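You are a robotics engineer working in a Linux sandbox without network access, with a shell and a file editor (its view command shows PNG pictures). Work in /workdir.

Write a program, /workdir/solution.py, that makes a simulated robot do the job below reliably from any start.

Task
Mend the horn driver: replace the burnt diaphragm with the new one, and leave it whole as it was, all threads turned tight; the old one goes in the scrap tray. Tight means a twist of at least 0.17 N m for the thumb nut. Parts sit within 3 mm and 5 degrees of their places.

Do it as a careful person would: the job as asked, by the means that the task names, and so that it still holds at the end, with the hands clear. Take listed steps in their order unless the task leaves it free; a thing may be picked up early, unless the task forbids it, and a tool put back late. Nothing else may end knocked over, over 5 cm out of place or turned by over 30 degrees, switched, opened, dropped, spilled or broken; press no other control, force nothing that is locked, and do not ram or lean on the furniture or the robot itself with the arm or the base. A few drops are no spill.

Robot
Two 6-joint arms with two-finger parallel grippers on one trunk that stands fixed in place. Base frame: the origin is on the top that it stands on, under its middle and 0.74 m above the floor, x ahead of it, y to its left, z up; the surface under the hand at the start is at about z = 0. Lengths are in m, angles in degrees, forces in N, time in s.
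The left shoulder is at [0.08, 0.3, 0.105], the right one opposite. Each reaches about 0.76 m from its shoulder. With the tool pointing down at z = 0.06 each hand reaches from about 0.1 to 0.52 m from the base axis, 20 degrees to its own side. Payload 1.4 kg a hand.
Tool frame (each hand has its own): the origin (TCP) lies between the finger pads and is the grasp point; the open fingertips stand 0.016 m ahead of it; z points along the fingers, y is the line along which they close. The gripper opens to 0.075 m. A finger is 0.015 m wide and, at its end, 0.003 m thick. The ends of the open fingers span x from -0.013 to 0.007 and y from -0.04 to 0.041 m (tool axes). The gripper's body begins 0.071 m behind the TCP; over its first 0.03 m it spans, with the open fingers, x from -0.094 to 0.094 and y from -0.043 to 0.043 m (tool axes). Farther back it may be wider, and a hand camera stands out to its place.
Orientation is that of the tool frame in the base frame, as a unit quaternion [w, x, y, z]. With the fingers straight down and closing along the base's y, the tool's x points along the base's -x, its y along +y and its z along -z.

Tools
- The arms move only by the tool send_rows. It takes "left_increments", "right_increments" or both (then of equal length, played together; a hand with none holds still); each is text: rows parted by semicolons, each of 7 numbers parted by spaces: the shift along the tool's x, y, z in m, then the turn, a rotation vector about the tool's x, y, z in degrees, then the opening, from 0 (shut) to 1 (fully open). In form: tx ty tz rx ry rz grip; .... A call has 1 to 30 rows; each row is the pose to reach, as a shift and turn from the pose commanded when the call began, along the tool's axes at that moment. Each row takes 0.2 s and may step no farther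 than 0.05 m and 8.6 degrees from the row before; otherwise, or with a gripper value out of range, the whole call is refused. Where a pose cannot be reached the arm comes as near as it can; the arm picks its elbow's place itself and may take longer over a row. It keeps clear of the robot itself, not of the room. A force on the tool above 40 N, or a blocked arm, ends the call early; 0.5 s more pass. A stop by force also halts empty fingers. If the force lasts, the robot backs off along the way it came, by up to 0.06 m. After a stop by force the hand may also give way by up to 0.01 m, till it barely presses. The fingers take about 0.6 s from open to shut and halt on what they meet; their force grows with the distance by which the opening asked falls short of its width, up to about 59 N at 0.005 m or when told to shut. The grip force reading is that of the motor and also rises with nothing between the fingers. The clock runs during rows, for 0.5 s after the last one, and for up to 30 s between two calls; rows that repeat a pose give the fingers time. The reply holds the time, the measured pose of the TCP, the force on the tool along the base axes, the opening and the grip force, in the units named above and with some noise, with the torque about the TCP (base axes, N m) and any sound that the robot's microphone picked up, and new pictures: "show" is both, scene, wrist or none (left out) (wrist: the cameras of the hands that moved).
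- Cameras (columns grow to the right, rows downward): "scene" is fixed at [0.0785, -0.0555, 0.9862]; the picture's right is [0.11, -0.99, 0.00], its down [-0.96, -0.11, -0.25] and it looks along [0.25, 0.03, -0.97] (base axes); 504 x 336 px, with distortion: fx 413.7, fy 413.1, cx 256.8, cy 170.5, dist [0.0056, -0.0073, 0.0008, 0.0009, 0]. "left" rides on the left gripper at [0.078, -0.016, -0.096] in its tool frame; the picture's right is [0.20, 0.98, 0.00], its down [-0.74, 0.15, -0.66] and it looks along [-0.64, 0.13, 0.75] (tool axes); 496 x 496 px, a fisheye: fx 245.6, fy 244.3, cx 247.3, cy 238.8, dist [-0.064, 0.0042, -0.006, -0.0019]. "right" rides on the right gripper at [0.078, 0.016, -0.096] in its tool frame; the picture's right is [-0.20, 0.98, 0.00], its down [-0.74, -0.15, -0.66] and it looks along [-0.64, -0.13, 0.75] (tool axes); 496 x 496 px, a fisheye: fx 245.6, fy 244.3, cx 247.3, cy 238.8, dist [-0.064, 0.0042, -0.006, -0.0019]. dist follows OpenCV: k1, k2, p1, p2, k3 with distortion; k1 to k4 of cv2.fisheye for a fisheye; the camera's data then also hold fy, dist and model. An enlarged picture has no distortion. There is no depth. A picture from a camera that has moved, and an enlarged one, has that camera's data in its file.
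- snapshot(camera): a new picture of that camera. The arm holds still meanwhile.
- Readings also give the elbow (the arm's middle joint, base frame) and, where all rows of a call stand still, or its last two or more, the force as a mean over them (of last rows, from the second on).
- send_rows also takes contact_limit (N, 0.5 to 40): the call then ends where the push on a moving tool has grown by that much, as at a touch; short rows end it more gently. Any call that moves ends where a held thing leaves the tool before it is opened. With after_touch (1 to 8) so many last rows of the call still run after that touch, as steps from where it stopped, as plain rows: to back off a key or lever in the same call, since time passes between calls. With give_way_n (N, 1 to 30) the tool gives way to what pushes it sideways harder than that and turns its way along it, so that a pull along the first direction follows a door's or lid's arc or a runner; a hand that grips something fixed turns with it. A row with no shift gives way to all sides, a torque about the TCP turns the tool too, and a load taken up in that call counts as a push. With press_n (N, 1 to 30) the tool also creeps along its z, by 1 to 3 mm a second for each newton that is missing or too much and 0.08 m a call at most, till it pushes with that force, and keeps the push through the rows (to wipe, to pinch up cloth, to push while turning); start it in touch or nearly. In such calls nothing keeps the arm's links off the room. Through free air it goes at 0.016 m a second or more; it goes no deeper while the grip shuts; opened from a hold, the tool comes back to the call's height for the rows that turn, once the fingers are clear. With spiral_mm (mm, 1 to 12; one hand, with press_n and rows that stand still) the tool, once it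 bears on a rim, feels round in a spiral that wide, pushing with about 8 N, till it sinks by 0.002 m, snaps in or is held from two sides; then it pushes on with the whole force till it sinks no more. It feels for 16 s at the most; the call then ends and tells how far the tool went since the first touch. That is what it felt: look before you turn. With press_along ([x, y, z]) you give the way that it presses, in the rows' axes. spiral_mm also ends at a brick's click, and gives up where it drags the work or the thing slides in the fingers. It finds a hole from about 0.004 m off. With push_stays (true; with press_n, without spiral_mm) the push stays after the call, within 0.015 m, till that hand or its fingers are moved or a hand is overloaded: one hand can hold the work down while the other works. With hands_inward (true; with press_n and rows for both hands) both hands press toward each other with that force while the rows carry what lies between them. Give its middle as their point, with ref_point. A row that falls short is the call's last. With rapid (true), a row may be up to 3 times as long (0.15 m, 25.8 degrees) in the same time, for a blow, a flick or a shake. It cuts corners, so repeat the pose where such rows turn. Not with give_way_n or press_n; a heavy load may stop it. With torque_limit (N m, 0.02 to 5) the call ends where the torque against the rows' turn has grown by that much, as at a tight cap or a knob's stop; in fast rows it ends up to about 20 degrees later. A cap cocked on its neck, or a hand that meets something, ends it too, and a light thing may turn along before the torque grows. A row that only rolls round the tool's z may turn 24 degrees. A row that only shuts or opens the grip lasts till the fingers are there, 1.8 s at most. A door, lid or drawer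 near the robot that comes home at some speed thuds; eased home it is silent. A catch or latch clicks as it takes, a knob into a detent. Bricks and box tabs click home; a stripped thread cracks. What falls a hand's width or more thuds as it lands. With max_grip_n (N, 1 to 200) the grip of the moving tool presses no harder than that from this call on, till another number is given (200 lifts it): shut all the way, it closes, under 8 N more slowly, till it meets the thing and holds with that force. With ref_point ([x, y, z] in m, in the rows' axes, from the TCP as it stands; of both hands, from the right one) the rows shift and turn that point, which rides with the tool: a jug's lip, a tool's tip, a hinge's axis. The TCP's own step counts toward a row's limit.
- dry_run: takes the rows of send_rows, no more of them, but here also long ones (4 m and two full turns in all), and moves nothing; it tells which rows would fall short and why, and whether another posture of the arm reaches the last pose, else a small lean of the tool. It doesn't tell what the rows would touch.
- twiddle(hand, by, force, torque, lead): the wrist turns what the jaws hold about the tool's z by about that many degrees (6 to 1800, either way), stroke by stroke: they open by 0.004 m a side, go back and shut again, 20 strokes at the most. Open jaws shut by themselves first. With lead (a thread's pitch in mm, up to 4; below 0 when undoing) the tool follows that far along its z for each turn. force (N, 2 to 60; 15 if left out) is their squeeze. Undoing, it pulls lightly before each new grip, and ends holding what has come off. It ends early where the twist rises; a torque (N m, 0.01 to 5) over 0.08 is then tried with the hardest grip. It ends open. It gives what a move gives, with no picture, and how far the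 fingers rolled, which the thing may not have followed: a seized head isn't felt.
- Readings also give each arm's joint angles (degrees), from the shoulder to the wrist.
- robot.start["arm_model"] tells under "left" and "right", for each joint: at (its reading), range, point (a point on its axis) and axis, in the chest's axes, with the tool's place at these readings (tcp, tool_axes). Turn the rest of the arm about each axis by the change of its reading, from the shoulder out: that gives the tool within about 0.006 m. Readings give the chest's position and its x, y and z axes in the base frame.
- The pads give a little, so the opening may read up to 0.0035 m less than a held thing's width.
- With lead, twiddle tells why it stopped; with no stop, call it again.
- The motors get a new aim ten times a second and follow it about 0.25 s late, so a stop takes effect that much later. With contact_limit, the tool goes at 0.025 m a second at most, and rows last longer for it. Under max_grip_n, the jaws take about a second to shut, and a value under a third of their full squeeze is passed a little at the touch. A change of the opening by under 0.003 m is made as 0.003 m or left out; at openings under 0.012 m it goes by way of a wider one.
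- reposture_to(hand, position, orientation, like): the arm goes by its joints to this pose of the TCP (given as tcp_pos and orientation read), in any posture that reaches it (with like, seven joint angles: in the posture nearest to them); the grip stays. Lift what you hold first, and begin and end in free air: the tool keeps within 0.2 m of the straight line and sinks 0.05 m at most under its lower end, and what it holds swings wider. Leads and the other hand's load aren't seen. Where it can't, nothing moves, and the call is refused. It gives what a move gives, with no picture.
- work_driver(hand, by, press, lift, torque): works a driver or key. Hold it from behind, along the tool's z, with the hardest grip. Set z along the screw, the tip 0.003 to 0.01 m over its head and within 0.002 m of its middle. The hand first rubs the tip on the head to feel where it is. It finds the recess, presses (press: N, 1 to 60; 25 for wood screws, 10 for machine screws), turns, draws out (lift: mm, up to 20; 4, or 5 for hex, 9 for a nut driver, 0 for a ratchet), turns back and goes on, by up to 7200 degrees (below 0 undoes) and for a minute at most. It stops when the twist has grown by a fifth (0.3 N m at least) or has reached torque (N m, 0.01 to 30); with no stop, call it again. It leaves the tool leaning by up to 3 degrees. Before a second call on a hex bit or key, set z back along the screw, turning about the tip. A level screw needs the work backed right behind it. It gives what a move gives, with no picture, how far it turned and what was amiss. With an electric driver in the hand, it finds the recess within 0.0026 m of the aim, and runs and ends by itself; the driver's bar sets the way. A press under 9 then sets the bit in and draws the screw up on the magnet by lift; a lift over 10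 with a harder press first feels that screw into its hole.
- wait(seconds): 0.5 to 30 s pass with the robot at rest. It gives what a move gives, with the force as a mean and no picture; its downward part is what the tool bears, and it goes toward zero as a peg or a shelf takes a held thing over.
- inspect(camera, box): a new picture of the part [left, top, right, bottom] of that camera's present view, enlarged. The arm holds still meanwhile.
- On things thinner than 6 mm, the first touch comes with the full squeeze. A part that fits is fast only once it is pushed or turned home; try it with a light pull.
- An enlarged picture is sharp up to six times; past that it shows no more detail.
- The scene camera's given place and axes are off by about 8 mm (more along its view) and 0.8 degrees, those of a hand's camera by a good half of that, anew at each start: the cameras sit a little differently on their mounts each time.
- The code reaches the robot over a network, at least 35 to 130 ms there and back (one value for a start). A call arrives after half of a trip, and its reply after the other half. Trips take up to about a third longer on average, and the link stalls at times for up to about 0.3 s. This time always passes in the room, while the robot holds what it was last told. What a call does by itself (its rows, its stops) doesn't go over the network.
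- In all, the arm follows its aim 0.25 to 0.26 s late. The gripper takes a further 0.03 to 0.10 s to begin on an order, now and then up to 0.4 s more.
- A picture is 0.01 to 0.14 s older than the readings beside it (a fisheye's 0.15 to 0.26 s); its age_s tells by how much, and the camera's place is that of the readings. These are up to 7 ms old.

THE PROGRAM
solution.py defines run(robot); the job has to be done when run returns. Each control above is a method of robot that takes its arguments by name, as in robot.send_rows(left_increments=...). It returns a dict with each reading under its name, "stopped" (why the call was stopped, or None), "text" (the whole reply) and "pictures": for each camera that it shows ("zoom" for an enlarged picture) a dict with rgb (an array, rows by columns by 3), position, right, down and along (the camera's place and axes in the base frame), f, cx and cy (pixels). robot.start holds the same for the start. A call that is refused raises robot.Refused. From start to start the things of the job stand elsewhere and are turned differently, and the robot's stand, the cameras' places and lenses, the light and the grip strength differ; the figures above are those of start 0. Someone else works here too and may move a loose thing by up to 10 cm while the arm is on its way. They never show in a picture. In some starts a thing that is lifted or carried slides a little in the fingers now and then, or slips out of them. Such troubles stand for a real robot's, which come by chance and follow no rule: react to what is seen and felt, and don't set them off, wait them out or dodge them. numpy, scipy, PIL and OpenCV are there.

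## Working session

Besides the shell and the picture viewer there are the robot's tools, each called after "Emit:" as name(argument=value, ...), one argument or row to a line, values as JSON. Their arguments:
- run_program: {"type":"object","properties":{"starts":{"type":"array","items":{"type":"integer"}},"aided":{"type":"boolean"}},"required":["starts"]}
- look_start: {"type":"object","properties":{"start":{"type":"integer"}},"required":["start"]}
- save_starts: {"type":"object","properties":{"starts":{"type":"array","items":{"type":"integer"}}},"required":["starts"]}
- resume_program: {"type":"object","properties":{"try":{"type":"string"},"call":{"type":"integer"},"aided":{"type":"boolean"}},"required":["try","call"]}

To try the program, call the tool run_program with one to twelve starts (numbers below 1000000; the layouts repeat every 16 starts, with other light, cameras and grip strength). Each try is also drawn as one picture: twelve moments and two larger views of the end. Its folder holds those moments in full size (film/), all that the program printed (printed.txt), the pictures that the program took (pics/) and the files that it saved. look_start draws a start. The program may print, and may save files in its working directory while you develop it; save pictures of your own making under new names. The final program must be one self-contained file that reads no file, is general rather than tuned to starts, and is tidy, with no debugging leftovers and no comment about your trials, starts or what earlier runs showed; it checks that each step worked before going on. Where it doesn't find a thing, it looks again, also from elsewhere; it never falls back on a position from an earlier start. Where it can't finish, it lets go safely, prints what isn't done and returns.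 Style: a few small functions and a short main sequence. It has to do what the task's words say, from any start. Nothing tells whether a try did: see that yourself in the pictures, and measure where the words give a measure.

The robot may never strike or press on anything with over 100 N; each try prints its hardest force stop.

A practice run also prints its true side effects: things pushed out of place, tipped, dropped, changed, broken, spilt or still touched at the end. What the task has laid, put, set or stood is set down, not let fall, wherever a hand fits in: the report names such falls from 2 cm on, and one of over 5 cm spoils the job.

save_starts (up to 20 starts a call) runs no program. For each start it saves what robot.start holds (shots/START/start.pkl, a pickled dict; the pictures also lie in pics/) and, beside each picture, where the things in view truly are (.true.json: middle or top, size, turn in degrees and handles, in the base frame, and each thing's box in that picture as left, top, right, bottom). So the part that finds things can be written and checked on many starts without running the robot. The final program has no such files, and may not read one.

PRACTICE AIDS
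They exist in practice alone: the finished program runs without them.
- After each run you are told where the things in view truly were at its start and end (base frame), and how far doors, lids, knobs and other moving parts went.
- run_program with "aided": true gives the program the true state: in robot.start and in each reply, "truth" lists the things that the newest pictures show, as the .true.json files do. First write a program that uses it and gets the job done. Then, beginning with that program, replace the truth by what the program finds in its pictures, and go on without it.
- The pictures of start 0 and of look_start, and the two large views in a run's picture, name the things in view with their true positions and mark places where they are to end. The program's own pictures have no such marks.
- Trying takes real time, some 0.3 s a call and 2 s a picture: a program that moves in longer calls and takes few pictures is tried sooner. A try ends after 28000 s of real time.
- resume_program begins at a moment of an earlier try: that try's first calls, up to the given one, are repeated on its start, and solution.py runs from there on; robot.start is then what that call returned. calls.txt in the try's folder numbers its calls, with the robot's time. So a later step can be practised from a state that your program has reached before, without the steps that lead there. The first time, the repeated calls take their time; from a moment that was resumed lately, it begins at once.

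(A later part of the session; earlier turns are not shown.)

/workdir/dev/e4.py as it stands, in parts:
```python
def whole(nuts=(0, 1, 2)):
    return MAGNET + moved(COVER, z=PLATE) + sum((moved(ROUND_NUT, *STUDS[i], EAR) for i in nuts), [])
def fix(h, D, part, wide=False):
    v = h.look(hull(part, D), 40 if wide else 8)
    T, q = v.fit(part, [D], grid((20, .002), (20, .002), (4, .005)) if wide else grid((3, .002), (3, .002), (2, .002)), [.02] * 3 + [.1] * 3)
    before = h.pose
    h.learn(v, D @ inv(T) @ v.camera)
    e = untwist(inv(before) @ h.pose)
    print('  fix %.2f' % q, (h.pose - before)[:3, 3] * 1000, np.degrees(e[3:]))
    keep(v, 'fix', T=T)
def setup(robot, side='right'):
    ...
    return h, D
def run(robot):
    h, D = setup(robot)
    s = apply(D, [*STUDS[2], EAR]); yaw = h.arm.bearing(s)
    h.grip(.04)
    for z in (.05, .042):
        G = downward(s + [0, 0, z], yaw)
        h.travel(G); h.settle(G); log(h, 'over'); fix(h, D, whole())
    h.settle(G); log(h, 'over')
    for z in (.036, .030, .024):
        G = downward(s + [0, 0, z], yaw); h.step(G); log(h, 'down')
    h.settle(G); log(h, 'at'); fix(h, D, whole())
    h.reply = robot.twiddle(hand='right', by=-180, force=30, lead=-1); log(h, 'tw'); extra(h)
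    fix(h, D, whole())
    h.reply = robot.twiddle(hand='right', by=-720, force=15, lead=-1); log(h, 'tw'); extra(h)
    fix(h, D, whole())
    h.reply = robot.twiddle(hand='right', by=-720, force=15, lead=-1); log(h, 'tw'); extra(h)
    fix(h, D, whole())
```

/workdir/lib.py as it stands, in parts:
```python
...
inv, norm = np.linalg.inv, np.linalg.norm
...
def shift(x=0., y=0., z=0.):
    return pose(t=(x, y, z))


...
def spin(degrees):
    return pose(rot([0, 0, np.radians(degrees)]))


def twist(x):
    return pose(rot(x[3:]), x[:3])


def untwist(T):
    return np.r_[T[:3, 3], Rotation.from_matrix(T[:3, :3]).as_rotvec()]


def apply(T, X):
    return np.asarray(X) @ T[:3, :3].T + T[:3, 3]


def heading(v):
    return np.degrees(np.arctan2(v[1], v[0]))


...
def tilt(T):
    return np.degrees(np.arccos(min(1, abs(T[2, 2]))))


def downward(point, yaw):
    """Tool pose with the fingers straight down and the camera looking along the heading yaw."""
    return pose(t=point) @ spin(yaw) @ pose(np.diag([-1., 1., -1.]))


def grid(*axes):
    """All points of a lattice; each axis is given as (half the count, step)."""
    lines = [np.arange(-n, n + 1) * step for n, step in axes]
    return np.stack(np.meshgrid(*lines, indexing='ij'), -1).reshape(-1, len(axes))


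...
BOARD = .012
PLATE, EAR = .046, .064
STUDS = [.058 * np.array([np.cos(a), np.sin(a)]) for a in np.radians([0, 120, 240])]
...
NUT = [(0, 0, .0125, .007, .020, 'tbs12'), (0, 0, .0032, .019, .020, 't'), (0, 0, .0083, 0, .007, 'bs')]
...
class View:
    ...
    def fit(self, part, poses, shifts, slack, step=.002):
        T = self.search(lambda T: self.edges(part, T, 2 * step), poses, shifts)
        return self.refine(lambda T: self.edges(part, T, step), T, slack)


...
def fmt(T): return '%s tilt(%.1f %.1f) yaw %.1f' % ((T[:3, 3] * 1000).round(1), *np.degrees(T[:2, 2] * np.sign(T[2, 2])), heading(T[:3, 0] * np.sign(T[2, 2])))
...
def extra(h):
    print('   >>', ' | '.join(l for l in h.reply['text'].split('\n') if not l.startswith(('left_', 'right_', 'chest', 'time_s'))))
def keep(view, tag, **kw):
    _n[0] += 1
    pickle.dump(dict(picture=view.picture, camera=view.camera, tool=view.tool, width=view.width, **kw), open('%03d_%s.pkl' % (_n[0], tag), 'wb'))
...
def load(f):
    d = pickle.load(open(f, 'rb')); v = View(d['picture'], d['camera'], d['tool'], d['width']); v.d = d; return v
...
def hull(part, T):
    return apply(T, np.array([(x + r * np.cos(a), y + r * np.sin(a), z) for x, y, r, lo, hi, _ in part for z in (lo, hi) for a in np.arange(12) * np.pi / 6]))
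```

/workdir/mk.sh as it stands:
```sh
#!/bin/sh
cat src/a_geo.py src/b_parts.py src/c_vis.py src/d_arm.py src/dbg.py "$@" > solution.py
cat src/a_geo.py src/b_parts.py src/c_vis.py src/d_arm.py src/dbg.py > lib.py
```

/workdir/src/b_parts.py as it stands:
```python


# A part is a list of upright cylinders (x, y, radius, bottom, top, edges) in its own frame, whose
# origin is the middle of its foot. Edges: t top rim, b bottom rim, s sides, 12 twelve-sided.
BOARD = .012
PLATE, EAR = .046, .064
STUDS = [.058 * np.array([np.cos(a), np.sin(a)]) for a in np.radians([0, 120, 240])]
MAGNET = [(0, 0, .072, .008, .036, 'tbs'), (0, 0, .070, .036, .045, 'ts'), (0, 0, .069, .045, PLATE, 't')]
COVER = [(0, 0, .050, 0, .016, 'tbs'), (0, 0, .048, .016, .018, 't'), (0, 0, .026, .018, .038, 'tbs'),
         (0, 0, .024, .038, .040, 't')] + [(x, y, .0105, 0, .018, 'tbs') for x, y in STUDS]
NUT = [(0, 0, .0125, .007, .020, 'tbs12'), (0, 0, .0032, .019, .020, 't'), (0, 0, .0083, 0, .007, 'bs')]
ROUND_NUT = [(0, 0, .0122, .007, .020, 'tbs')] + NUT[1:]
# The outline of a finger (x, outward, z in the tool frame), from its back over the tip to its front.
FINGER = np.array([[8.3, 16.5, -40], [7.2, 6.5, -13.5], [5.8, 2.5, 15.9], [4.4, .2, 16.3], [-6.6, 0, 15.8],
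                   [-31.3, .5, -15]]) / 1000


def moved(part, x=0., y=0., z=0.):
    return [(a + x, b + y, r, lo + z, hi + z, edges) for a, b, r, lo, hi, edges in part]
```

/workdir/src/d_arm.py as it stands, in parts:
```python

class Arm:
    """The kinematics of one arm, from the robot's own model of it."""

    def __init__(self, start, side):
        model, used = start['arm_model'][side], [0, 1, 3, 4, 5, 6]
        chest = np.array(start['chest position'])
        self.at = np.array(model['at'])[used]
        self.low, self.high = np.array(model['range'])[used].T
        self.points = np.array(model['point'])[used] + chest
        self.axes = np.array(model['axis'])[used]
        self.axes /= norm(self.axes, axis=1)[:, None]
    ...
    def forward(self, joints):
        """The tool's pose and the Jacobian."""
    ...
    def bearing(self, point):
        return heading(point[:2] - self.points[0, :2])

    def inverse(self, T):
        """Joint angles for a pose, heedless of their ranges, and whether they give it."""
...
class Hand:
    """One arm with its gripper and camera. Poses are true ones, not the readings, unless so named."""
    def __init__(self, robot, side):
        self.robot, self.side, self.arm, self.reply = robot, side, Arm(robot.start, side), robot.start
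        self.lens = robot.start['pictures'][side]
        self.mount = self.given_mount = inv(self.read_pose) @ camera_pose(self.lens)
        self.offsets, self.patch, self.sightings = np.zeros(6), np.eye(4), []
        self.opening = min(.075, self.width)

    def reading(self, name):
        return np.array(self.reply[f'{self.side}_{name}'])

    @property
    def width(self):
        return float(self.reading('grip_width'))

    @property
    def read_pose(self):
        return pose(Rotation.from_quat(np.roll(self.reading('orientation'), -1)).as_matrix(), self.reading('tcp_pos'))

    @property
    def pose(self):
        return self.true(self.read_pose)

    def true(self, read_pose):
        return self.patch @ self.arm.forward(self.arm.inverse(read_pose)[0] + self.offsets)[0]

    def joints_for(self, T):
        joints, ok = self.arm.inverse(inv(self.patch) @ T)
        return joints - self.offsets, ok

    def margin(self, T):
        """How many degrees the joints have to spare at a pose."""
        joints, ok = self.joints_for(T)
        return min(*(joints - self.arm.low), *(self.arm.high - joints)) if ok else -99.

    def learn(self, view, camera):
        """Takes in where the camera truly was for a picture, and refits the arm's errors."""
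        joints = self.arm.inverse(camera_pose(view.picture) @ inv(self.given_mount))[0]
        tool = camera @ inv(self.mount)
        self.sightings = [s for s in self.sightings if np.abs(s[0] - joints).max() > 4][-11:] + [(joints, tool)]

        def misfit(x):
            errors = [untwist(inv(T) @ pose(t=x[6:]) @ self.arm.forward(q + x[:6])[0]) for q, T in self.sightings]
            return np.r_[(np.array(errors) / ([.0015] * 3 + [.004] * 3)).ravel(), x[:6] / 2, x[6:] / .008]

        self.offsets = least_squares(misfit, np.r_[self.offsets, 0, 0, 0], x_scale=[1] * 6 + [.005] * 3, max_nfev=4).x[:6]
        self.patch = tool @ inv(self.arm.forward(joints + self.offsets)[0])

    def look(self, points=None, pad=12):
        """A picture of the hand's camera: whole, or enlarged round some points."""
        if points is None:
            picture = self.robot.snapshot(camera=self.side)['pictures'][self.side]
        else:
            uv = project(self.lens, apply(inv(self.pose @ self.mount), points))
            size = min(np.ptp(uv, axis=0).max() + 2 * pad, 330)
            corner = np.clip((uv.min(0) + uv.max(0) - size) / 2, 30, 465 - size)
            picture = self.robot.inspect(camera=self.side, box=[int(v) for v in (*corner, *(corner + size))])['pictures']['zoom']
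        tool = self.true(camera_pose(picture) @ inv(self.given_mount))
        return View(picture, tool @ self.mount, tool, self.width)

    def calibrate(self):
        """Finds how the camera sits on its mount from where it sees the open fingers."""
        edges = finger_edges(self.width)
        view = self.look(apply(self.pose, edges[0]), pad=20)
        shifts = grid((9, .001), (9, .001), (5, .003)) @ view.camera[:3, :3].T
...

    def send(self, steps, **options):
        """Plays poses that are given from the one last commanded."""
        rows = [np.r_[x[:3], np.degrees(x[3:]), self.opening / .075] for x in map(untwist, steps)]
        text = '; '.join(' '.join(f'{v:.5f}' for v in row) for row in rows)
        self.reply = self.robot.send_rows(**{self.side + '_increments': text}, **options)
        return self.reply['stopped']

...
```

View /workdir/v/a.png

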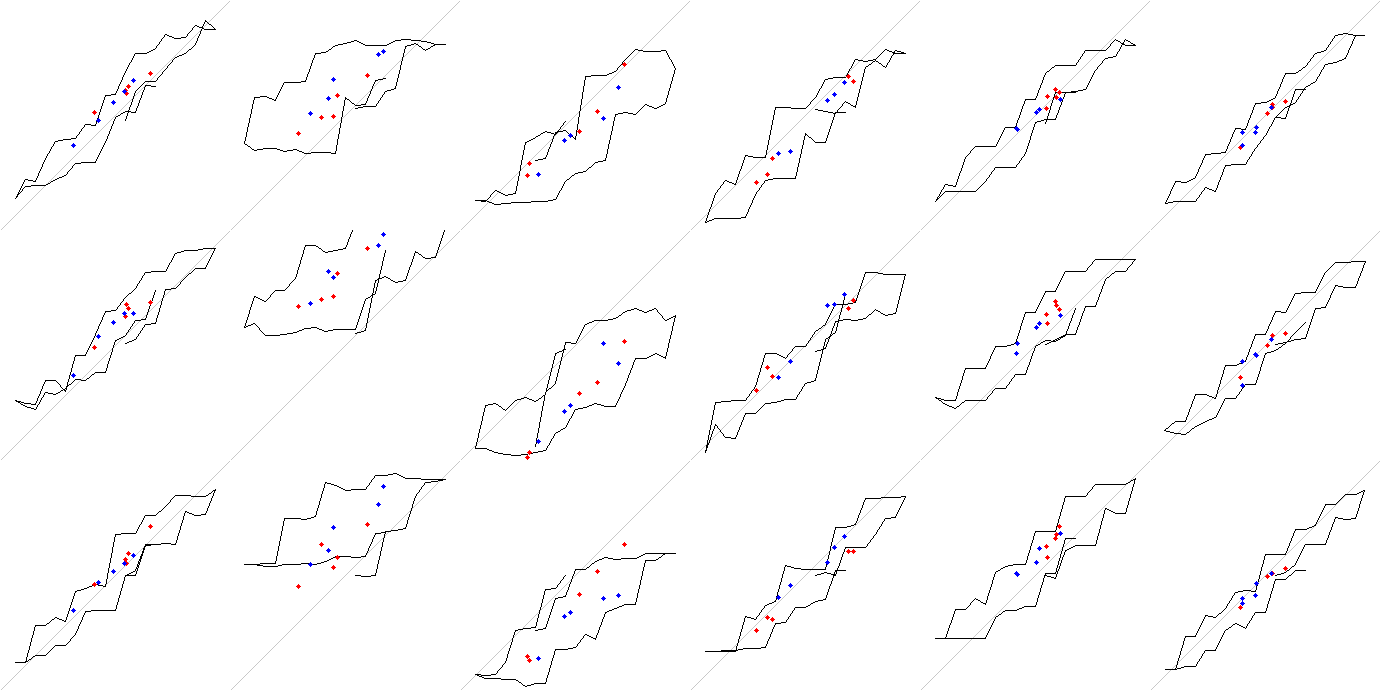

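```bash
cd /workdir; python3 - <<'EOF'
s=open('src/d_arm.py').read()
i=s.index("    def send(self, steps")
s=s[:i]+'''    @property
    def joints(self):
        return self.arm.inverse(self.read_pose)[0]

    def play(self, way, openings=None, lead=True, **options):
        """Sends the arm along joint angles, aiming ahead by as much as each joint sticks."""
        last = self.joints
        origin = inv(self.arm.forward(last + self.lag)[0])
        rows = []
        for joints, opening in zip(way, openings or [self.opening] * len(way)):
            if lead:
                self.lag = np.clip(self.lag + 4 * np.where(np.abs(joints - last) > .06, joints - last, 0), -STICK, STICK)
            step = untwist(origin @ self.arm.forward(np.clip(joints + self.lag, self.arm.low + .3, self.arm.high - .3))[0])
            rows.append(' '.join(f'{v:.5f}' for v in (*step[:3], *np.degrees(step[3:]), opening / .075)))
            last, self.opening = joints, opening
        self.reply = self.robot.send_rows(**{self.side + '_increments': '; '.join(rows)}, **options)
        self.lag = np.zeros(6) if self.reply['stopped'] else np.clip(self.lag + last - self.joints, -STICK, STICK)
        return not self.reply['stopped']

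    def grip(self, opening, **options):
        self.play([self.joints] * 2, [opening] * 2, **options)

    def travel(self, T, pace=.02):
        """Goes to a pose by turning all joints evenly, which keeps them within their ranges."""
        start, end = self.joints, np.clip(self.joints_for(T)[0], self.arm.low + 1, self.arm.high - 1)
        way = untwist(inv(self.read_pose) @ self.arm.forward(end)[0])
        n = int(max(np.abs(end - start).max() / 5, norm(way[:3]) / pace, np.degrees(norm(way[3:])) / 6)) + 1
        way = list(np.linspace(start, end, n + 1)[1:])
        return all(self.play(way[i:i + 30]) for i in range(0, n, 30))

    def step(self, T, pace=.008, **options):
        """Goes to a pose in a straight line."""
        here = self.pose
        way = untwist(inv(here) @ T)
        n = min(30, int(max(norm(way[:3]) / pace, np.degrees(norm(way[3:])) / 5)) + 1)
        return self.play([self.joints_for(here @ twist(way * (k + 1) / n))[0] for k in range(n)], **options)

    def settle(self, T, tolerance=.001, tries=5):
        """Corrects the command till the tool has got to a pose."""
        for _ in range(tries):
            error = untwist(inv(self.pose) @ T)
            if norm(error[:3]) < tolerance and norm(error[3:]) < 15 * tolerance:
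                return True
            self.step(T)
        return False
'''
s=s.replace("self.opening = min(.075, self.width)","self.opening, self.lag = min(.075, self.width), np.zeros(6)")
s=s.replace("\n\nclass Arm:","\n\nSTICK = np.array([.15, .5, .35, .22, .3, .3])  # degrees by which each joint trails its aim\n\n\nclass Arm:",1)
open('src/d_arm.py','w').write(s)
s=open('dev/e4.py').read()
open('dev/common.py','w').write(s[:s.index('def run(')])
EOF
cat > dev/e6.py <<'EOF'

def arc(h, s, y0, y1, z0, z1, per=22):
    n = int(abs(y1 - y0) / per) + 1
    return [h.joints_for(downward(s + [0, 0, z], y))[0] for y, z in zip(np.linspace(y0, y1, n + 1)[1:], np.linspace(z0, z1, n + 1)[1:])]
def rel(h, s, tag):
    print(tag, 't%.0f' % h.reply['time_s'], (h.pose[:3, 3] - s) * 1000, 'tilt %.1f' % tilt(h.pose), 'F', h.reading('wrist_force'), 'T', h.reading('wrist_torque'), 'w%.1f' % (h.width * 1000), h.reading('grasp_force'), h.reply['stopped'] or '')
def run(robot):
    h, D = setup(robot)
    s = apply(D, [*STUDS[2], EAR]); yaw = h.arm.bearing(s); y0, y1 = yaw - 105, yaw + 105
    h.grip(.038)
    for y in (y1, yaw, y0):
        G = downward(s + [0, 0, .046], y)
        h.travel(G); rel(h, s, 'over'); h.settle(G); rel(h, s, 'over'); fix(h, D, whole())
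    z = .022
    G = downward(s + [0, 0, z], y0); h.step(G); rel(h, s, 'down'); h.settle(G); rel(h, s, 'at')
    for i in range(24):
        way = [h.joints] + arc(h, s, y0, y1, z, z + .0006)
        h.play(way, [.018] * len(way), rapid=True); z += .0006; rel(h, s, '%d fw' % i)
        if i == 0: extra(h)
        if i >= 4:
            q = h.joints; z0 = h.pose[2, 3]
            h.step(shift(z=.006) @ h.pose); rel(h, s, '   pull')
            if h.pose[2, 3] - z0 > .004: break
            h.step(shift(z=-.006) @ h.pose)
        way = [h.joints] + arc(h, s, y1, y0, z, z)
        h.play(way, [.036] * len(way), rapid=True); rel(h, s, '   bk')
        if i % 3 == 0: fix(h, D, whole((0, 1)))
    h.step(shift(z=.012) @ h.pose); rel(h, s, 'up')
    keep(h.look(hull(whole(), D)), 'held'); keep(h.look(hull(NUT, h.pose @ shift(z=.022) @ pose(np.diag([1., -1, -1]))), 20), 'held')
EOF
./mk.sh dev/common.py dev/e6.py
```

```text
(no output)
```

Emit:
run_program(
  starts=[0],
  aided=true,
)

```text
start 0: the program ran to its end; ended at 111 s after 63 calls; force stops 0; side effects: hd nut2 is still touched; picture: runs/009_start0/film.png
truly, at the start (base frame, m): horn driver magnet middle [0.3, 0.004, 0.05], turned -85.0 degrees; new diaphragm middle [0.147, 0.128, 0.023], turned 25.0 degrees; back cover middle [0.309, 0.005, 0.078], turned -85.0 degrees; thumb nut middle [0.358, 0.009, 0.086], turned -85.0 degrees; thumb nut middle [0.267, 0.052, 0.086], turned -85.0 degrees; thumb nut middle [0.276, -0.048, 0.086], turned -85.0 degrees; scrap top [0.33, -0.245, 0.016], turned -90.0 degrees; orange band t-shirt middle [0.394, 0.395, 0.039], its own corners (two of the hem, then the upper outer ends) [[0.396, 0.325, 0.001], [0.362, 0.404, 0.002], [0.491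, 0.406, 0.001], [0.324, 0.337, 0.001]], the middle of its top edge [0.452, 0.468, 0.009], 17% lying open; scrap tray middle [0.33, -0.245, 0.025], turned -90.0 degrees; yellow patch lead middle [0.391, -0.395, 0.003]; yellow patch plug middle [0.257, -0.381, 0.007], turned -101.0 degrees; green patch lead middle [0.391, -0.46, 0.003]; yellow patch plug middle [0.257, -0.409, 0.007], turned -167.0 degrees; green patch plug middle [0.257, -0.446, 0.007], turned -127.0 degrees; green patch plug middle [0.257, -0.474, 0.007], turned -100.0 degrees; horn driver leaflet middle [0.599, -0.14, 0.133], turned -101.0 degrees
truly, at the end (base frame, m): horn driver magnet middle [0.3, 0.004, 0.05], turned -85.0 degrees; new diaphragm middle [0.147, 0.128, 0.023], turned 25.0 degrees; back cover middle [0.31, 0.005, 0.078], turned -85.0 degrees; thumb nut middle [0.358, 0.009, 0.086], turned -85.0 degrees; thumb nut middle [0.267, 0.051, 0.086], turned -85.0 degrees; thumb nut middle [0.277, -0.048, 0.109], turned -76.0 degrees; scrap top [0.33, -0.245, 0.016], turned -90.0 degrees; orange band t-shirt middle [0.394, 0.395, 0.039], its own corners (two of the hem, then the upper outer ends) [[0.396, 0.325, 0.001], [0.362, 0.404, 0.002], [0.491, 0.406, 0.001], [0.324, 0.337, 0.001]], the middle of its top edge [0.452, 0.468, 0.009], 17% lying open; driver board middle [0.27, -0.01, 0.006], turned -90.0 degrees; scrap tray middle [0.33, -0.245, 0.025], turned -90.0 degrees; horn driver leaflet middle [0.599, -0.14, 0.133], turned -101.0 degrees; yellow patch plug middle [0.257, -0.381, 0.007], turned -101.0 degrees; yellow patch plug middle [0.257, -0.409, 0.007], turned -167.0 degrees; yellow patch lead middle [0.391, -0.395, 0.003]; red patch lead middle [0.05, 0.445, 0.003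]; green patch plug middle [0.257, -0.446, 0.007], turned -127.0 degrees
-3.56  1.76 24.68] tilt 1.1 F [-0.2  1.4  2.2] T [ 0.18  0.12 -0.04] w22.3 57.6 
   bk t52 [ 4.64 -1.03 24.18] tilt 1.3 F [1.5 0.7 0.6] T [-0.01  0.06  0.01] w36.1 0.1 
  fix 0.77 [-1.08 -1.03  0.05] [-0.03 -0.   -0.36]
4 fw t55 [-4.23  0.83 26.61] tilt 1.1 F [0.8 4.3 3.2] T [-0.4   0.28 -0.02] w23.5 57.5 
   pull t56 [-4.83  0.23 26.8 ] tilt 1.0 F [-0.5 -0.3 -7.4] T [-0.05  0.01 -0.06] w23.5 56.6 
   bk t60 [ 4.3   0.45 25.35] tilt 1.1 F [1.7 1.4 0.6] T [ 0.03  0.   -0.01] w35.7 0.4 
5 fw t63 [-3.23  0.53 27.03] tilt 0.8 F [-0.1  1.1  1. ] T [ 0.16 -0.06 -0.06] w23.5 58.0 
   pull t63 [-3.41  0.02 27.4 ] tilt 0.9 F [ 1.1  0.7 -4.9] T [ 0.11 -0.08 -0.05] w23.5 57.8 
   bk t67 [ 4.62 -0.27 26.71] tilt 1.3 F [1.3 1.5 1. ] T [-0.01 -0.02  0.03] w35.5 0.0 
6 fw t70 [-3.55  0.63 27.86] tilt 0.8 F [-0.1  1.7  3.1] T [ 0.12  0.21 -0.04] w22.1 51.0 
   pull t71 [-3.95  0.63 28.31] tilt 0.8 F [ 0.3 -0.1 -4.8] T [ 0.1   0.04 -0.05] w22.1 50.9 
   bk t75 [ 3.69  0.04 28.77] tilt 1.2 F [1.1 0.9 0.4] T [0.02 0.02 0.05] w36.1 0.0 
  fix 0.77 [-0.01  0.5  -0.2 ] [-0.01  0.01  0.06]
7 fw t78 [-3.39  1.23 30.13] tilt 0.6 F [0.9 2.4 2.7] T [-0.12  0.2  -0.04] w23.5 57.5 
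   pull t79 [-3.16  0.42 29.85] tilt 0.5 F [-1.2 -0.9 -6. ] T [ 0.09 -0.1  -0.02] w23.5 57.6 
   bk t82 [ 3.5   0.22 27.6 ] tilt 1.3 F [1.6 1.8 0.4] T [ 0.   -0.03 -0.01] w35.7 0.1 
8 fw t85 [-3.68  1.34 28.88] tilt 0.7 F [2.4 2.6 3.4] T [-0.33  0.33 -0.05] w23.5 57.1 
   pull t86 [-3.33 -0.1  29.35] tilt 0.7 F [ 1.6  0.  -6.1] T [-0.05  0.04 -0.04] w23.5 57.9 
   bk t90 [ 3.03 -1.85 29.58] tilt 0.9 F [ 1.6  1.5 -0.2] T [-0.02  0.03  0.03] w35.7 0.0 
9 fw t93 [-3.73  1.07 31.41] tilt 1.2 F [0.  3.  3.8] T [-0.23  0.28 -0.07] w22.1 50.9 
   pull t94 [-4.55  1.28 31.39] tilt 1.2 F [-1.6 -1.1 -4.6] T [-0.06  0.08 -0.04] w22.1 50.8 
   bk t98 [ 4.94 -0.89 27.16] tilt 1.3 F [ 1.4  1.1 -0.1] T [ 0.   -0.01  0.03] w36.1 0.0 
  fix 0.78 [ 0.02 -0.14  0.18] [ 0.03 -0.02  0.07]
10 fw t101 [-4.16  0.94 28.37] tilt 0.7 F [0.  2.2 1.6] T [-0.02  0.06  0.01] w23.7 57.8 
   pull t102 [-4.03  0.21 30.05] tilt 0.7 F [-0.1  1.7 -1. ] T [ 0.05  0.02 -0.06] w23.7 58.0 
   bk t106 [ 3.65 -1.59 29.04] tilt 0.9 F [1.  1.6 0.1] T [-0.01  0.01  0.04] w35.7 0.0 
11 fw t109 [-3.45  0.81 30.47] tilt 0.7 F [1.4 2.3 1.3] T [-0.04  0.04 -0.01] w23.7 57.8 
   pull t110 [-3.66  0.38 34.54] tilt 0.6 F [-0.9 -0.2 -1.4] T [ 0.02  0.03 -0.02] w23.7 57.7 
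up t110 [-2.6   1.28 47.26] tilt 0.7 F [ 0.3 -0.7 -1.6] T [ 0.06  0.   -0.02] w23.7 57.9
```

```bash
cd /workdir; head -c 5500 runs/009_start0/printed.txt
```

```text
cal 0.9865531325340271 [-1.02 -0.64  3.11  0.04  0.06  0.17]
  fix 0.73 [-5.17 10.72 -1.07] [ 1.72 -2.84  0.35]
  fix 0.71 [ 0.1   0.22 -0.37] [0.06 0.01 0.03]
over t12 [-2.89 -0.07 44.44] tilt 0.5 F [-0.7 -1.9 -0.4] T [ 0.   -0.03  0.  ] w38.0 0.3 
over t14 [-0.    0.52 45.63] tilt 0.2 F [-0.3  0.1 -0.9] T [-0.03  0.02  0.02] w38.0 0.2 
  fix 0.76 [-2.25  0.8  -0.3 ] [ 0.22 -0.1  -0.25]
over t18 [-0.27 -0.38 46.37] tilt 0.4 F [-2.5 -1.3 -0.6] T [0.01 0.01 0.03] w38.0 0.2 
over t18 [-0.27 -0.38 46.37] tilt 0.4 F [-2.5 -1.3 -0.6] T [0.01 0.01 0.03] w38.0 0.2 
  fix 0.72 [ 2.3  -1.59 -0.22] [ 0.16 -0.02 -0.13]
over t23 [ 0.63  1.15 45.36] tilt 0.4 F [1.5 1.3 1.2] T [ 0.04 -0.01  0.05] w38.0 0.1 
over t25 [ 0.15 -0.   45.99] tilt 0.1 F [-0.9 -0.6 -0.5] T [-0.02  0.    0.02] w38.0 0.1 
  fix 0.79 [-1.03 -1.37  2.  ] [0.15 0.33 0.22]
down t27 [-0.08 -0.36 22.65] tilt 0.3 F [ 0.4 -0.3 -0.1] T [-0.03  0.02 -0.01] w38.0 0.0 
at t27 [-0.08 -0.36 22.65] tilt 0.3 F [ 0.4 -0.3 -0.1] T [-0.03  0.02 -0.01] w38.0 0.0 
0 fw t30 [-2.19  0.45 22.56] tilt 0.5 F [-1.   0.2  1.4] T [ 0.39 -0.16 -0.04] w22.3 53.8 
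   >> right joints allow a turn about the tool's z of: [230.0, -10.0]
   bk t34 [ 2.07 -1.08 20.12] tilt 0.7 F [2.2 1.4 0.4] T [0.04 0.03 0.02] w36.3 0.1 
  fix 0.77 [0.45 0.55 0.2 ] [ 0.12 -0.03 -0.24]
1 fw t37 [-2.24  1.18 22.34] tilt 0.9 F [-0.3  1.   1.6] T [ 0.25 -0.05 -0.08] w23.7 58.3 
   bk t40 [ 3.45 -1.56 22.07] tilt 0.9 F [0.9 0.3 0.3] T [0.05 0.   0.02] w35.7 0.0 
2 fw t43 [-2.74  1.46 23.85] tilt 1.0 F [1.3 2.4 2.2] T [-0.01  0.14 -0.1 ] w23.5 57.3 
   bk t46 [ 4.05 -1.65 23.02] tilt 1.1 F [1.8 1.7 0.6] T [0.01 0.03 0.01] w35.5 0.1 
3 fw t49 [-3.56  1.76 24.68] tilt 1.1 F [-0.2  1.4  2.2] T [ 0.18  0.12 -0.04] w22.3 57.6 
   bk t52 [ 4.64 -1.03 24.18] tilt 1.3 F [1.5 0.7 0.6] T [-0.01  0.06  0.01] w36.1 0.1 
  fix 0.77 [-1.08 -1.03  0.05] [-0.03 -0.   -0.36]
4 fw t55 [-4.23  0.83 26.61] tilt 1.1 F [0.8 4.3 3.2] T [-0.4   0.28 -0.02] w23.5 57.5 
   pull t56 [-4.83  0.23 26.8 ] tilt 1.0 F [-0.5 -0.3 -7.4] T [-0.05  0.01 -0.06] w23.5 56.6 
   bk t60 [ 4.3   0.45 25.35] tilt 1.1 F [1.7 1.4 0.6] T [ 0.03  0.   -0.01] w35.7 0.4 
5 fw t63 [-3.23  0.53 27.03] tilt 0.8 F [-0.1  1.1  1. ] T [ 0.16 -0.06 -0.06] w23.5 58.0 
   pull t63 [-3.41  0.02 27.4 ] tilt 0.9 F [ 1.1  0.7 -4.9] T [ 0.11 -0.08 -0.05] w23.5 57.8 
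   bk t67 [ 4.62 -0.27 26.71] tilt 1.3 F [1.3 1.5 1. ] T [-0.01 -0.02  0.03] w35.5 0.0 
6 fw t70 [-3.55  0.63 27.86] tilt 0.8 F [-0.1  1.7  3.1] T [ 0.12  0.21 -0.04] w22.1 51.0 
   pull t71 [-3.95  0.63 28.31] tilt 0.8 F [ 0.3 -0.1 -4.8] T [ 0.1   0.04 -0.05] w22.1 50.9 
   bk t75 [ 3.69  0.04 28.77] tilt 1.2 F [1.1 0.9 0.4] T [0.02 0.02 0.05] w36.1 0.0 
  fix 0.77 [-0.01  0.5  -0.2 ] [-0.01  0.01  0.06]
7 fw t78 [-3.39  1.23 30.13] tilt 0.6 F [0.9 2.4 2.7] T [-0.12  0.2  -0.04] w23.5 57.5 
   pull t79 [-3.16  0.42 29.85] tilt 0.5 F [-1.2 -0.9 -6. ] T [ 0.09 -0.1  -0.02] w23.5 57.6 
   bk t82 [ 3.5   0.22 27.6 ] tilt 1.3 F [1.6 1.8 0.4] T [ 0.   -0.03 -0.01] w35.7 0.1 
8 fw t85 [-3.68  1.34 28.88] tilt 0.7 F [2.4 2.6 3.4] T [-0.33  0.33 -0.05] w23.5 57.1 
   pull t86 [-3.33 -0.1  29.35] tilt 0.7 F [ 1.6  0.  -6.1] T [-0.05  0.04 -0.04] w23.5 57.9 
   bk t90 [ 3.03 -1.85 29.58] tilt 0.9 F [ 1.6  1.5 -0.2] T [-0.02  0.03  0.03] w35.7 0.0 
9 fw t93 [-3.73  1.07 31.41] tilt 1.2 F [0.  3.  3.8] T [-0.23  0.28 -0.07] w22.1 50.9 
   pull t94 [-4.55  1.28 31.39] tilt 1.2 F [-1.6 -1.1 -4.6] T [-0.06  0.08 -0.04] w22.1 50.8 
   bk t98 [ 4.94 -0.89 27.16] tilt 1.3 F [ 1.4  1.1 -0.1] T [ 0.   -0.01  0.03] w36.1 0.0 
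  fix 0.78 [ 0.02 -0.14  0.18] [ 0.03 -0.02  0.07]
10 fw t101 [-4.16  0.94 28.37] tilt 0.7 F [0.  2.2 1.6] T [-0.02  0.06  0.01] w23.7 57.8 
   pull t102 [-4.03  0.21 30.05] tilt 0.7 F [-0.1  1.7 -1. ] T [ 0.05  0.02 -0.06] w23.7 58.0 
   bk t106 [ 3.65 -1.59 29.04] tilt 0.9 F [1.  1.6 0.1] T [-0.01  0.01  0.04] w35.7 0.0 
11 fw t109 [-3.45  0.81 30.47] tilt 0.7 F [1.4 2.3 1.3] T [-0.04  0.04 -0.01] w23.7 57.8 
   pull t110 [-3.66  0.38 34.54] tilt 0.6 F [-0.9 -0.2 -1.4] T [ 0.02  0.03 -0.02] w23.7 57.7 
up t110 [-2.6   1.28 47.26] tilt 0.7 F [ 0.3 -0.7 -1.6] T [ 0.06  0.   -0.02] w23.7 57.9 
```

```bash
cd /workdir; python3 - <<'EOF'
s=open('src/d_arm.py').read()
i=s.index("    def play(self"); j=s.index("    def settle(")
s=s[:i]+'''    @property
    def goal(self):
        """The pose that the tool would have if nothing held it."""
        return self.patch @ self.arm.forward(self.aim + self.offsets)[0]

    def play(self, way, openings=None, free=True, **options):
        """Sends the arm along joint angles, aiming ahead by as much as each joint sticks.

        Where a free tool ends off its aim, the next call makes that good; a held one is left to yield.
        """
        origin = inv(self.arm.forward(self.aim + self.lag)[0])
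        rows = []
        for joints, opening in zip(way, openings or [self.opening] * len(way)):
            change = joints - self.aim
            self.lag = np.clip(self.lag + 4 * change * (np.abs(change) > .06), -STICK, STICK)
            step = untwist(origin @ self.arm.forward(np.clip(joints + self.lag, self.arm.low + .3, self.arm.high - .3))[0])
            rows.append(' '.join(f'{v:.5f}' for v in (*step[:3], *np.degrees(step[3:]), opening / .075)))
            self.aim, self.opening = joints, opening
        self.reply = self.robot.send_rows(**{self.side + '_increments': '; '.join(rows)}, **options)
        if self.reply['stopped']:
            self.aim, self.lag = self.joints, np.zeros(6)
        elif free:
            self.aim, self.lag = self.joints, np.clip(self.lag + self.aim - self.joints, -STICK, STICK)
        return not self.reply['stopped']

    def grip(self, opening, **options):
        self.play([self.aim], [opening], free=False, **options)

    def travel(self, T, pace=.02):
        """Goes to a pose by turning all joints evenly, which keeps them within their ranges."""
        end = np.clip(self.joints_for(T)[0], self.arm.low + 1, self.arm.high - 1)
        way = untwist(inv(self.read_pose) @ self.arm.forward(end)[0])
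        n = int(max(np.abs(end - self.aim).max() / 5, norm(way[:3]) / pace, np.degrees(norm(way[3:])) / 6)) + 1
        way = list(np.linspace(self.aim, end, n + 1)[1:])
        return all(self.play(way[i:i + 30]) for i in range(0, n, 30))

    def step(self, T, pace=.008, **options):
        """Goes to a pose in a straight line."""
        here = self.goal
        way = untwist(inv(here) @ T)
        n = min(30, int(max(norm(way[:3]) / pace, np.degrees(norm(way[3:])) / 5)) + 1)
        return self.play([self.joints_for(here @ twist(way * (k + 1) / n))[0] for k in range(n)], **options)

'''+s[j:]
s=s.replace("self.opening, self.lag = min(.075, self.width), np.zeros(6)","self.opening, self.aim, self.lag = min(.075, self.width), self.joints, np.zeros(6)")
open('src/d_arm.py','w').write(s)
s=open('dev/e6.py').read()
open('dev/common.py','a').write(s[:s.index('def run(')])
EOF
cat > dev/e7.py <<'EOF'

def run(robot):
    st = pickle.load(open('/workdir/shots/0/start.pkl', 'rb'))
    now = robot.start
    class R: pass
    r = R(); r.start = st
    h = Hand(r, 'right'); h.robot = robot
    h.reply = robot.wait(seconds=.5); h.aim = h.joints; h.opening = .018
    import glob
    vs = [load(f) for f in sorted(glob.glob('/workdir/runs/009_start0/*_fix.pkl'))]
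    h.mount = inv(vs[-1].tool) @ vs[-1].camera
    D = shift(.3, .004, BOARD) @ spin(5)
    for v in vs: h.learn(v, D @ inv(v.d['T']) @ v.camera)
    s = apply(D, [*STUDS[2], EAR]); yaw = h.arm.bearing(s); y0, y1 = yaw - 105, yaw + 105
    fix(h, D, whole((0, 1)))
    v = h.look(hull(NUT, h.pose @ shift(z=.022) @ pose(np.diag([1., -1, -1]))), 20)
    N0 = h.pose @ shift(z=.022) @ pose(np.diag([1., -1, -1]))
    N, q = v.fit(NUT, [N0 @ spin(a) for a in range(0, 30, 5)], grid((6, .001), (6, .001), (4, .0015)), [.01] * 3 + [.05, .05, .5], step=.001)
    keep(v, 'nut', T=N)
    held = inv(v.tool) @ N
    print('nut', q, fmt(N), 'in hand', held[:3, 3] * 1000, held[:3, 2])
    def tool_for(z): return shift(*(s + [0, 0, z] - apply(downward([0, 0, 0], y1), held[:3, 3]))) @ downward([0, 0, 0], y1)
    def nrel(tag): print(tag, 'nut', ((h.pose @ held)[:3, 3] - s) * 1000, h.reading('wrist_force'), h.reading('wrist_torque'))
    h.settle(tool_for(.016)); nrel('over')
    for z in (.013, .011, .009, .007, .005, .003):
        h.step(tool_for(z), free=z > .008); nrel('dn %.0f' % (z * 1000))
    z = h.goal[2, 3] - s[2]
    for i in range(16):
        way = [h.aim] + arc(h, s, y1, y0, z, z - .0006, 22 if i < 9 else 10)
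        h.play(way, [.018] * len(way), free=False, rapid=True, torque_limit=.15); z -= .0006; rel(h, s, '%d fw' % i)
        if h.reply['stopped']: extra(h); break
        if i < 3:
            z = max(z, h.pose[2, 3] - s[2] - .001)
        way = [h.aim] + arc(h, s, y0, y1, z, z)
        h.play(way, [.036] * len(way), rapid=True); rel(h, s, '   bk')
    for i in range(40):
        h.step(h.goal @ spin(1.5), free=False); print('tight', i, '%.1f %.1f' % (heading(-h.goal[:3, 0]), heading(-h.pose[:3, 0])), h.reading('wrist_torque'), h.width, h.reply['stopped'] or '')
        if 'sound' in h.reply['text']: extra(h)
EOF
./mk.sh dev/common.py dev/e7.py; tail -4 runs/009_start0/calls.txt
```

```text
60 109.5 s send_rows
61 110.5 s send_rows
62 110.6 s inspect
63 110.6 s inspect
```

Emit:
resume_program(
  try="009_start0",
  call=61,
)

```text
start 0: the program ran to its end; ended at 264 s after 86 calls; force stops 0; side effects: none; picture: runs/010_start0/film.png
truly, at the start (base frame, m): horn driver magnet middle [0.3, 0.004, 0.05], turned -85.0 degrees; new diaphragm middle [0.147, 0.128, 0.023], turned 25.0 degrees; back cover middle [0.309, 0.005, 0.078], turned -85.0 degrees; thumb nut middle [0.358, 0.009, 0.086], turned -85.0 degrees; thumb nut middle [0.267, 0.052, 0.086], turned -85.0 degrees; thumb nut middle [0.276, -0.048, 0.086], turned -85.0 degrees; scrap top [0.33, -0.245, 0.016], turned -90.0 degrees; orange band t-shirt middle [0.394, 0.395, 0.039], its own corners (two of the hem, then the upper outer ends) [[0.396, 0.325, 0.001], [0.362, 0.404, 0.002], [0.491, 0.406, 0.001], [0.324, 0.337, 0.001]], the middle of its top edge [0.452, 0.468, 0.009], 17% lying open; scrap tray middle [0.33, -0.245, 0.025], turned -90.0 degrees; yellow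 patch lead middle [0.391, -0.395, 0.003]; yellow patch plug middle [0.257, -0.381, 0.007], turned -101.0 degrees; green patch lead middle [0.391, -0.46, 0.003]; yellow patch plug middle [0.257, -0.409, 0.007], turned -167.0 degrees; green patch plug middle [0.257, -0.446, 0.007], turned -127.0 degrees; green patch plug middle [0.257, -0.474, 0.007], turned -100.0 degrees; horn driver leaflet middle [0.599, -0.14, 0.133], turned -101.0 degrees
truly, at the end (base frame, m): horn driver magnet middle [0.3, 0.004, 0.05], turned -85.0 degrees; new diaphragm middle [0.147, 0.128, 0.023], turned 25.0 degrees; back cover middle [0.31, 0.005, 0.078], turned -85.0 degrees; thumb nut middle [0.358, 0.009, 0.086], turned -85.0 degrees; thumb nut middle [0.267, 0.051, 0.086], turned -85.0 degrees; thumb nut middle [0.192, -0.074, 0.024], turned 27.0 degrees; scrap top [0.33, -0.245, 0.016], turned -90.0 degrees; driver board middle [0.27, -0.01, 0.006], turned -90.0 degrees; orange band t-shirt middle [0.394, 0.395, 0.039], its own corners (two of the hem, then the upper outer ends) [[0.396, 0.325, 0.001], [0.362, 0.404, 0.002], [0.491, 0.406, 0.001], [0.324, 0.337, 0.001]], the middle of its top edge [0.452, 0.468, 0.009], 17% lying open; scrap tray middle [0.33, -0.245, 0.025], turned -90.0 degrees; horn driver leaflet middle [0.599, -0.14, 0.133], turned -101.0 degrees; yellow patch plug middle [0.257, -0.381, 0.007], turned -101.0 degrees; yellow patch plug middle [0.257, -0.409, 0.007], turned -167.0 degrees; yellow patch lead middle [0.391, -0.395, 0.003]; red patch lead middle [0.05, 0.445, 0.003]; green patch plug middle [0.257, -0.446, 0.007], turned -127.0 degrees
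 22.27] tilt 0.4 F [1.4 2.  1.3] T [-0.02  0.06 -0.03] w35.7 0.1 
13 fw t213 [-0.34 -1.49 21.93] tilt 0.3 F [ 1.7  1.5 -0.3] T [0.   0.   0.03] w17.6 0.0 
   bk t216 [-0.1  -0.55 22.33] tilt 0.4 F [0.6 0.5 0.8] T [-0.04  0.01 -0.03] w35.7 0.1 
14 fw t221 [-1.9   0.72 21.8 ] tilt 0.5 F [0.3 1.1 0.6] T [0.02 0.02 0.04] w17.6 0.1 
   bk t224 [-1.96 -0.06 21.68] tilt 0.4 F [1.3 0.8 1. ] T [-0.01  0.02  0.05] w35.7 0.0 
15 fw t230 [-0.94 -1.27 20.18] tilt 0.3 F [0.1 2.  0.2] T [0.   0.03 0.02] w17.6 0.1 
   bk t233 [-0.28 -0.44 21.11] tilt 0.3 F [ 0.1  0.5 -0.2] T [-0.01 -0.02 -0.04] w35.7 0.0 
tight 0 153.3 153.4 [0.   0.02 0.02] 0.0357 
tight 1 151.8 152.0 [-0.01  0.   -0.01] 0.0357 
tight 2 150.3 150.6 [ 0.04  0.01 -0.01] 0.0357 
tight 3 148.8 149.2 [ 0.01  0.   -0.01] 0.0357 
tight 4 147.3 147.7 [0.04 0.   0.02] 0.0357 
tight 5 145.8 145.9 [-0.01 -0.02  0.04] 0.0357 
tight 6 144.3 144.7 [-0.01  0.01  0.02] 0.0357 
tight 7 142.8 143.1 [0.03 0.01 0.05] 0.0357 
tight 8 141.3 141.9 [-0.04  0.02 -0.04] 0.0357 
tight 9 139.8 140.1 [ 0.01  0.03 -0.01] 0.0357 
tight 10 138.3 138.7 [ 0.01 -0.01 -0.01] 0.0357 
tight 11 136.8 137.0 [0.01 0.06 0.06] 0.0357 
tight 12 135.3 135.9 [0.   0.01 0.01] 0.0357 
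tight 13 133.8 134.2 [-0.01  0.    0.03] 0.0357 
tight 14 132.3 133.0 [-0.02  0.    0.  ] 0.0357 
tight 15 130.8 131.2 [0.02 0.   0.  ] 0.0357 
tight 16 129.3 130.0 [-0.02 -0.04  0.03] 0.0357 
tight 17 127.8 128.5 [0.   0.   0.01] 0.0357 
tight 18 126.3 126.9 [0.   0.01 0.02] 0.0357 
tight 19 124.8 125.5 [ 0.01 -0.02  0.01] 0.0357 
tight 20 123.3 123.5 [ 0.01 -0.02  0.01] 0.0357 
tight 21 121.8 122.0 [ 0.01 -0.06 -0.02] 0.0357 
tight 22 120.3 121.0 [-0.02  0.01  0.03] 0.0357 
tight 23 118.8 119.3 [-0.04  0.03  0.05] 0.0357 
tight 24 117.3 117.5 [ 0.    0.04 -0.01] 0.0357 
tight 25 115.8 116.5 [-0.01 -0.01  0.04] 0.0357 
tight 26 114.3 115.0 [0.01 0.04 0.02] 0.0357 
tight 27 112.8 113.2 [ 0.01 -0.01  0.  ] 0.0357 
tight 28 111.3 111.6 [ 0.02 -0.02 -0.01] 0.0357 
tight 29 109.8 110.1 [-0.01  0.    0.01] 0.0357 
tight 30 108.3 108.6 [-0.03  0.03  0.04] 0.0357 
tight 31 106.8 107.3 [0.03 0.02 0.04] 0.0357 
tight 32 105.3 105.8 [0.05 0.   0.02] 0.0357 
tight 33 103.8 104.1 [-0.03 -0.01  0.03] 0.0357 
tight 34 102.3 102.8 [-0.02  0.   -0.01] 0.0357 
tight 35 100.8 101.1 [ 0.04 -0.03  0.  ] 0.0357 
tight 36 99.3 99.6 [0.01 0.01 0.  ] 0.0357 
tight 37 97.8 98.3 [-0.01  0.04  0.04] 0.0357 
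tight 38 96.3 96.8 [-0.01 -0.02 -0.01] 0.0357 
tight 39 94.8 95.2 [0.02 0.   0.05] 0.0357
```

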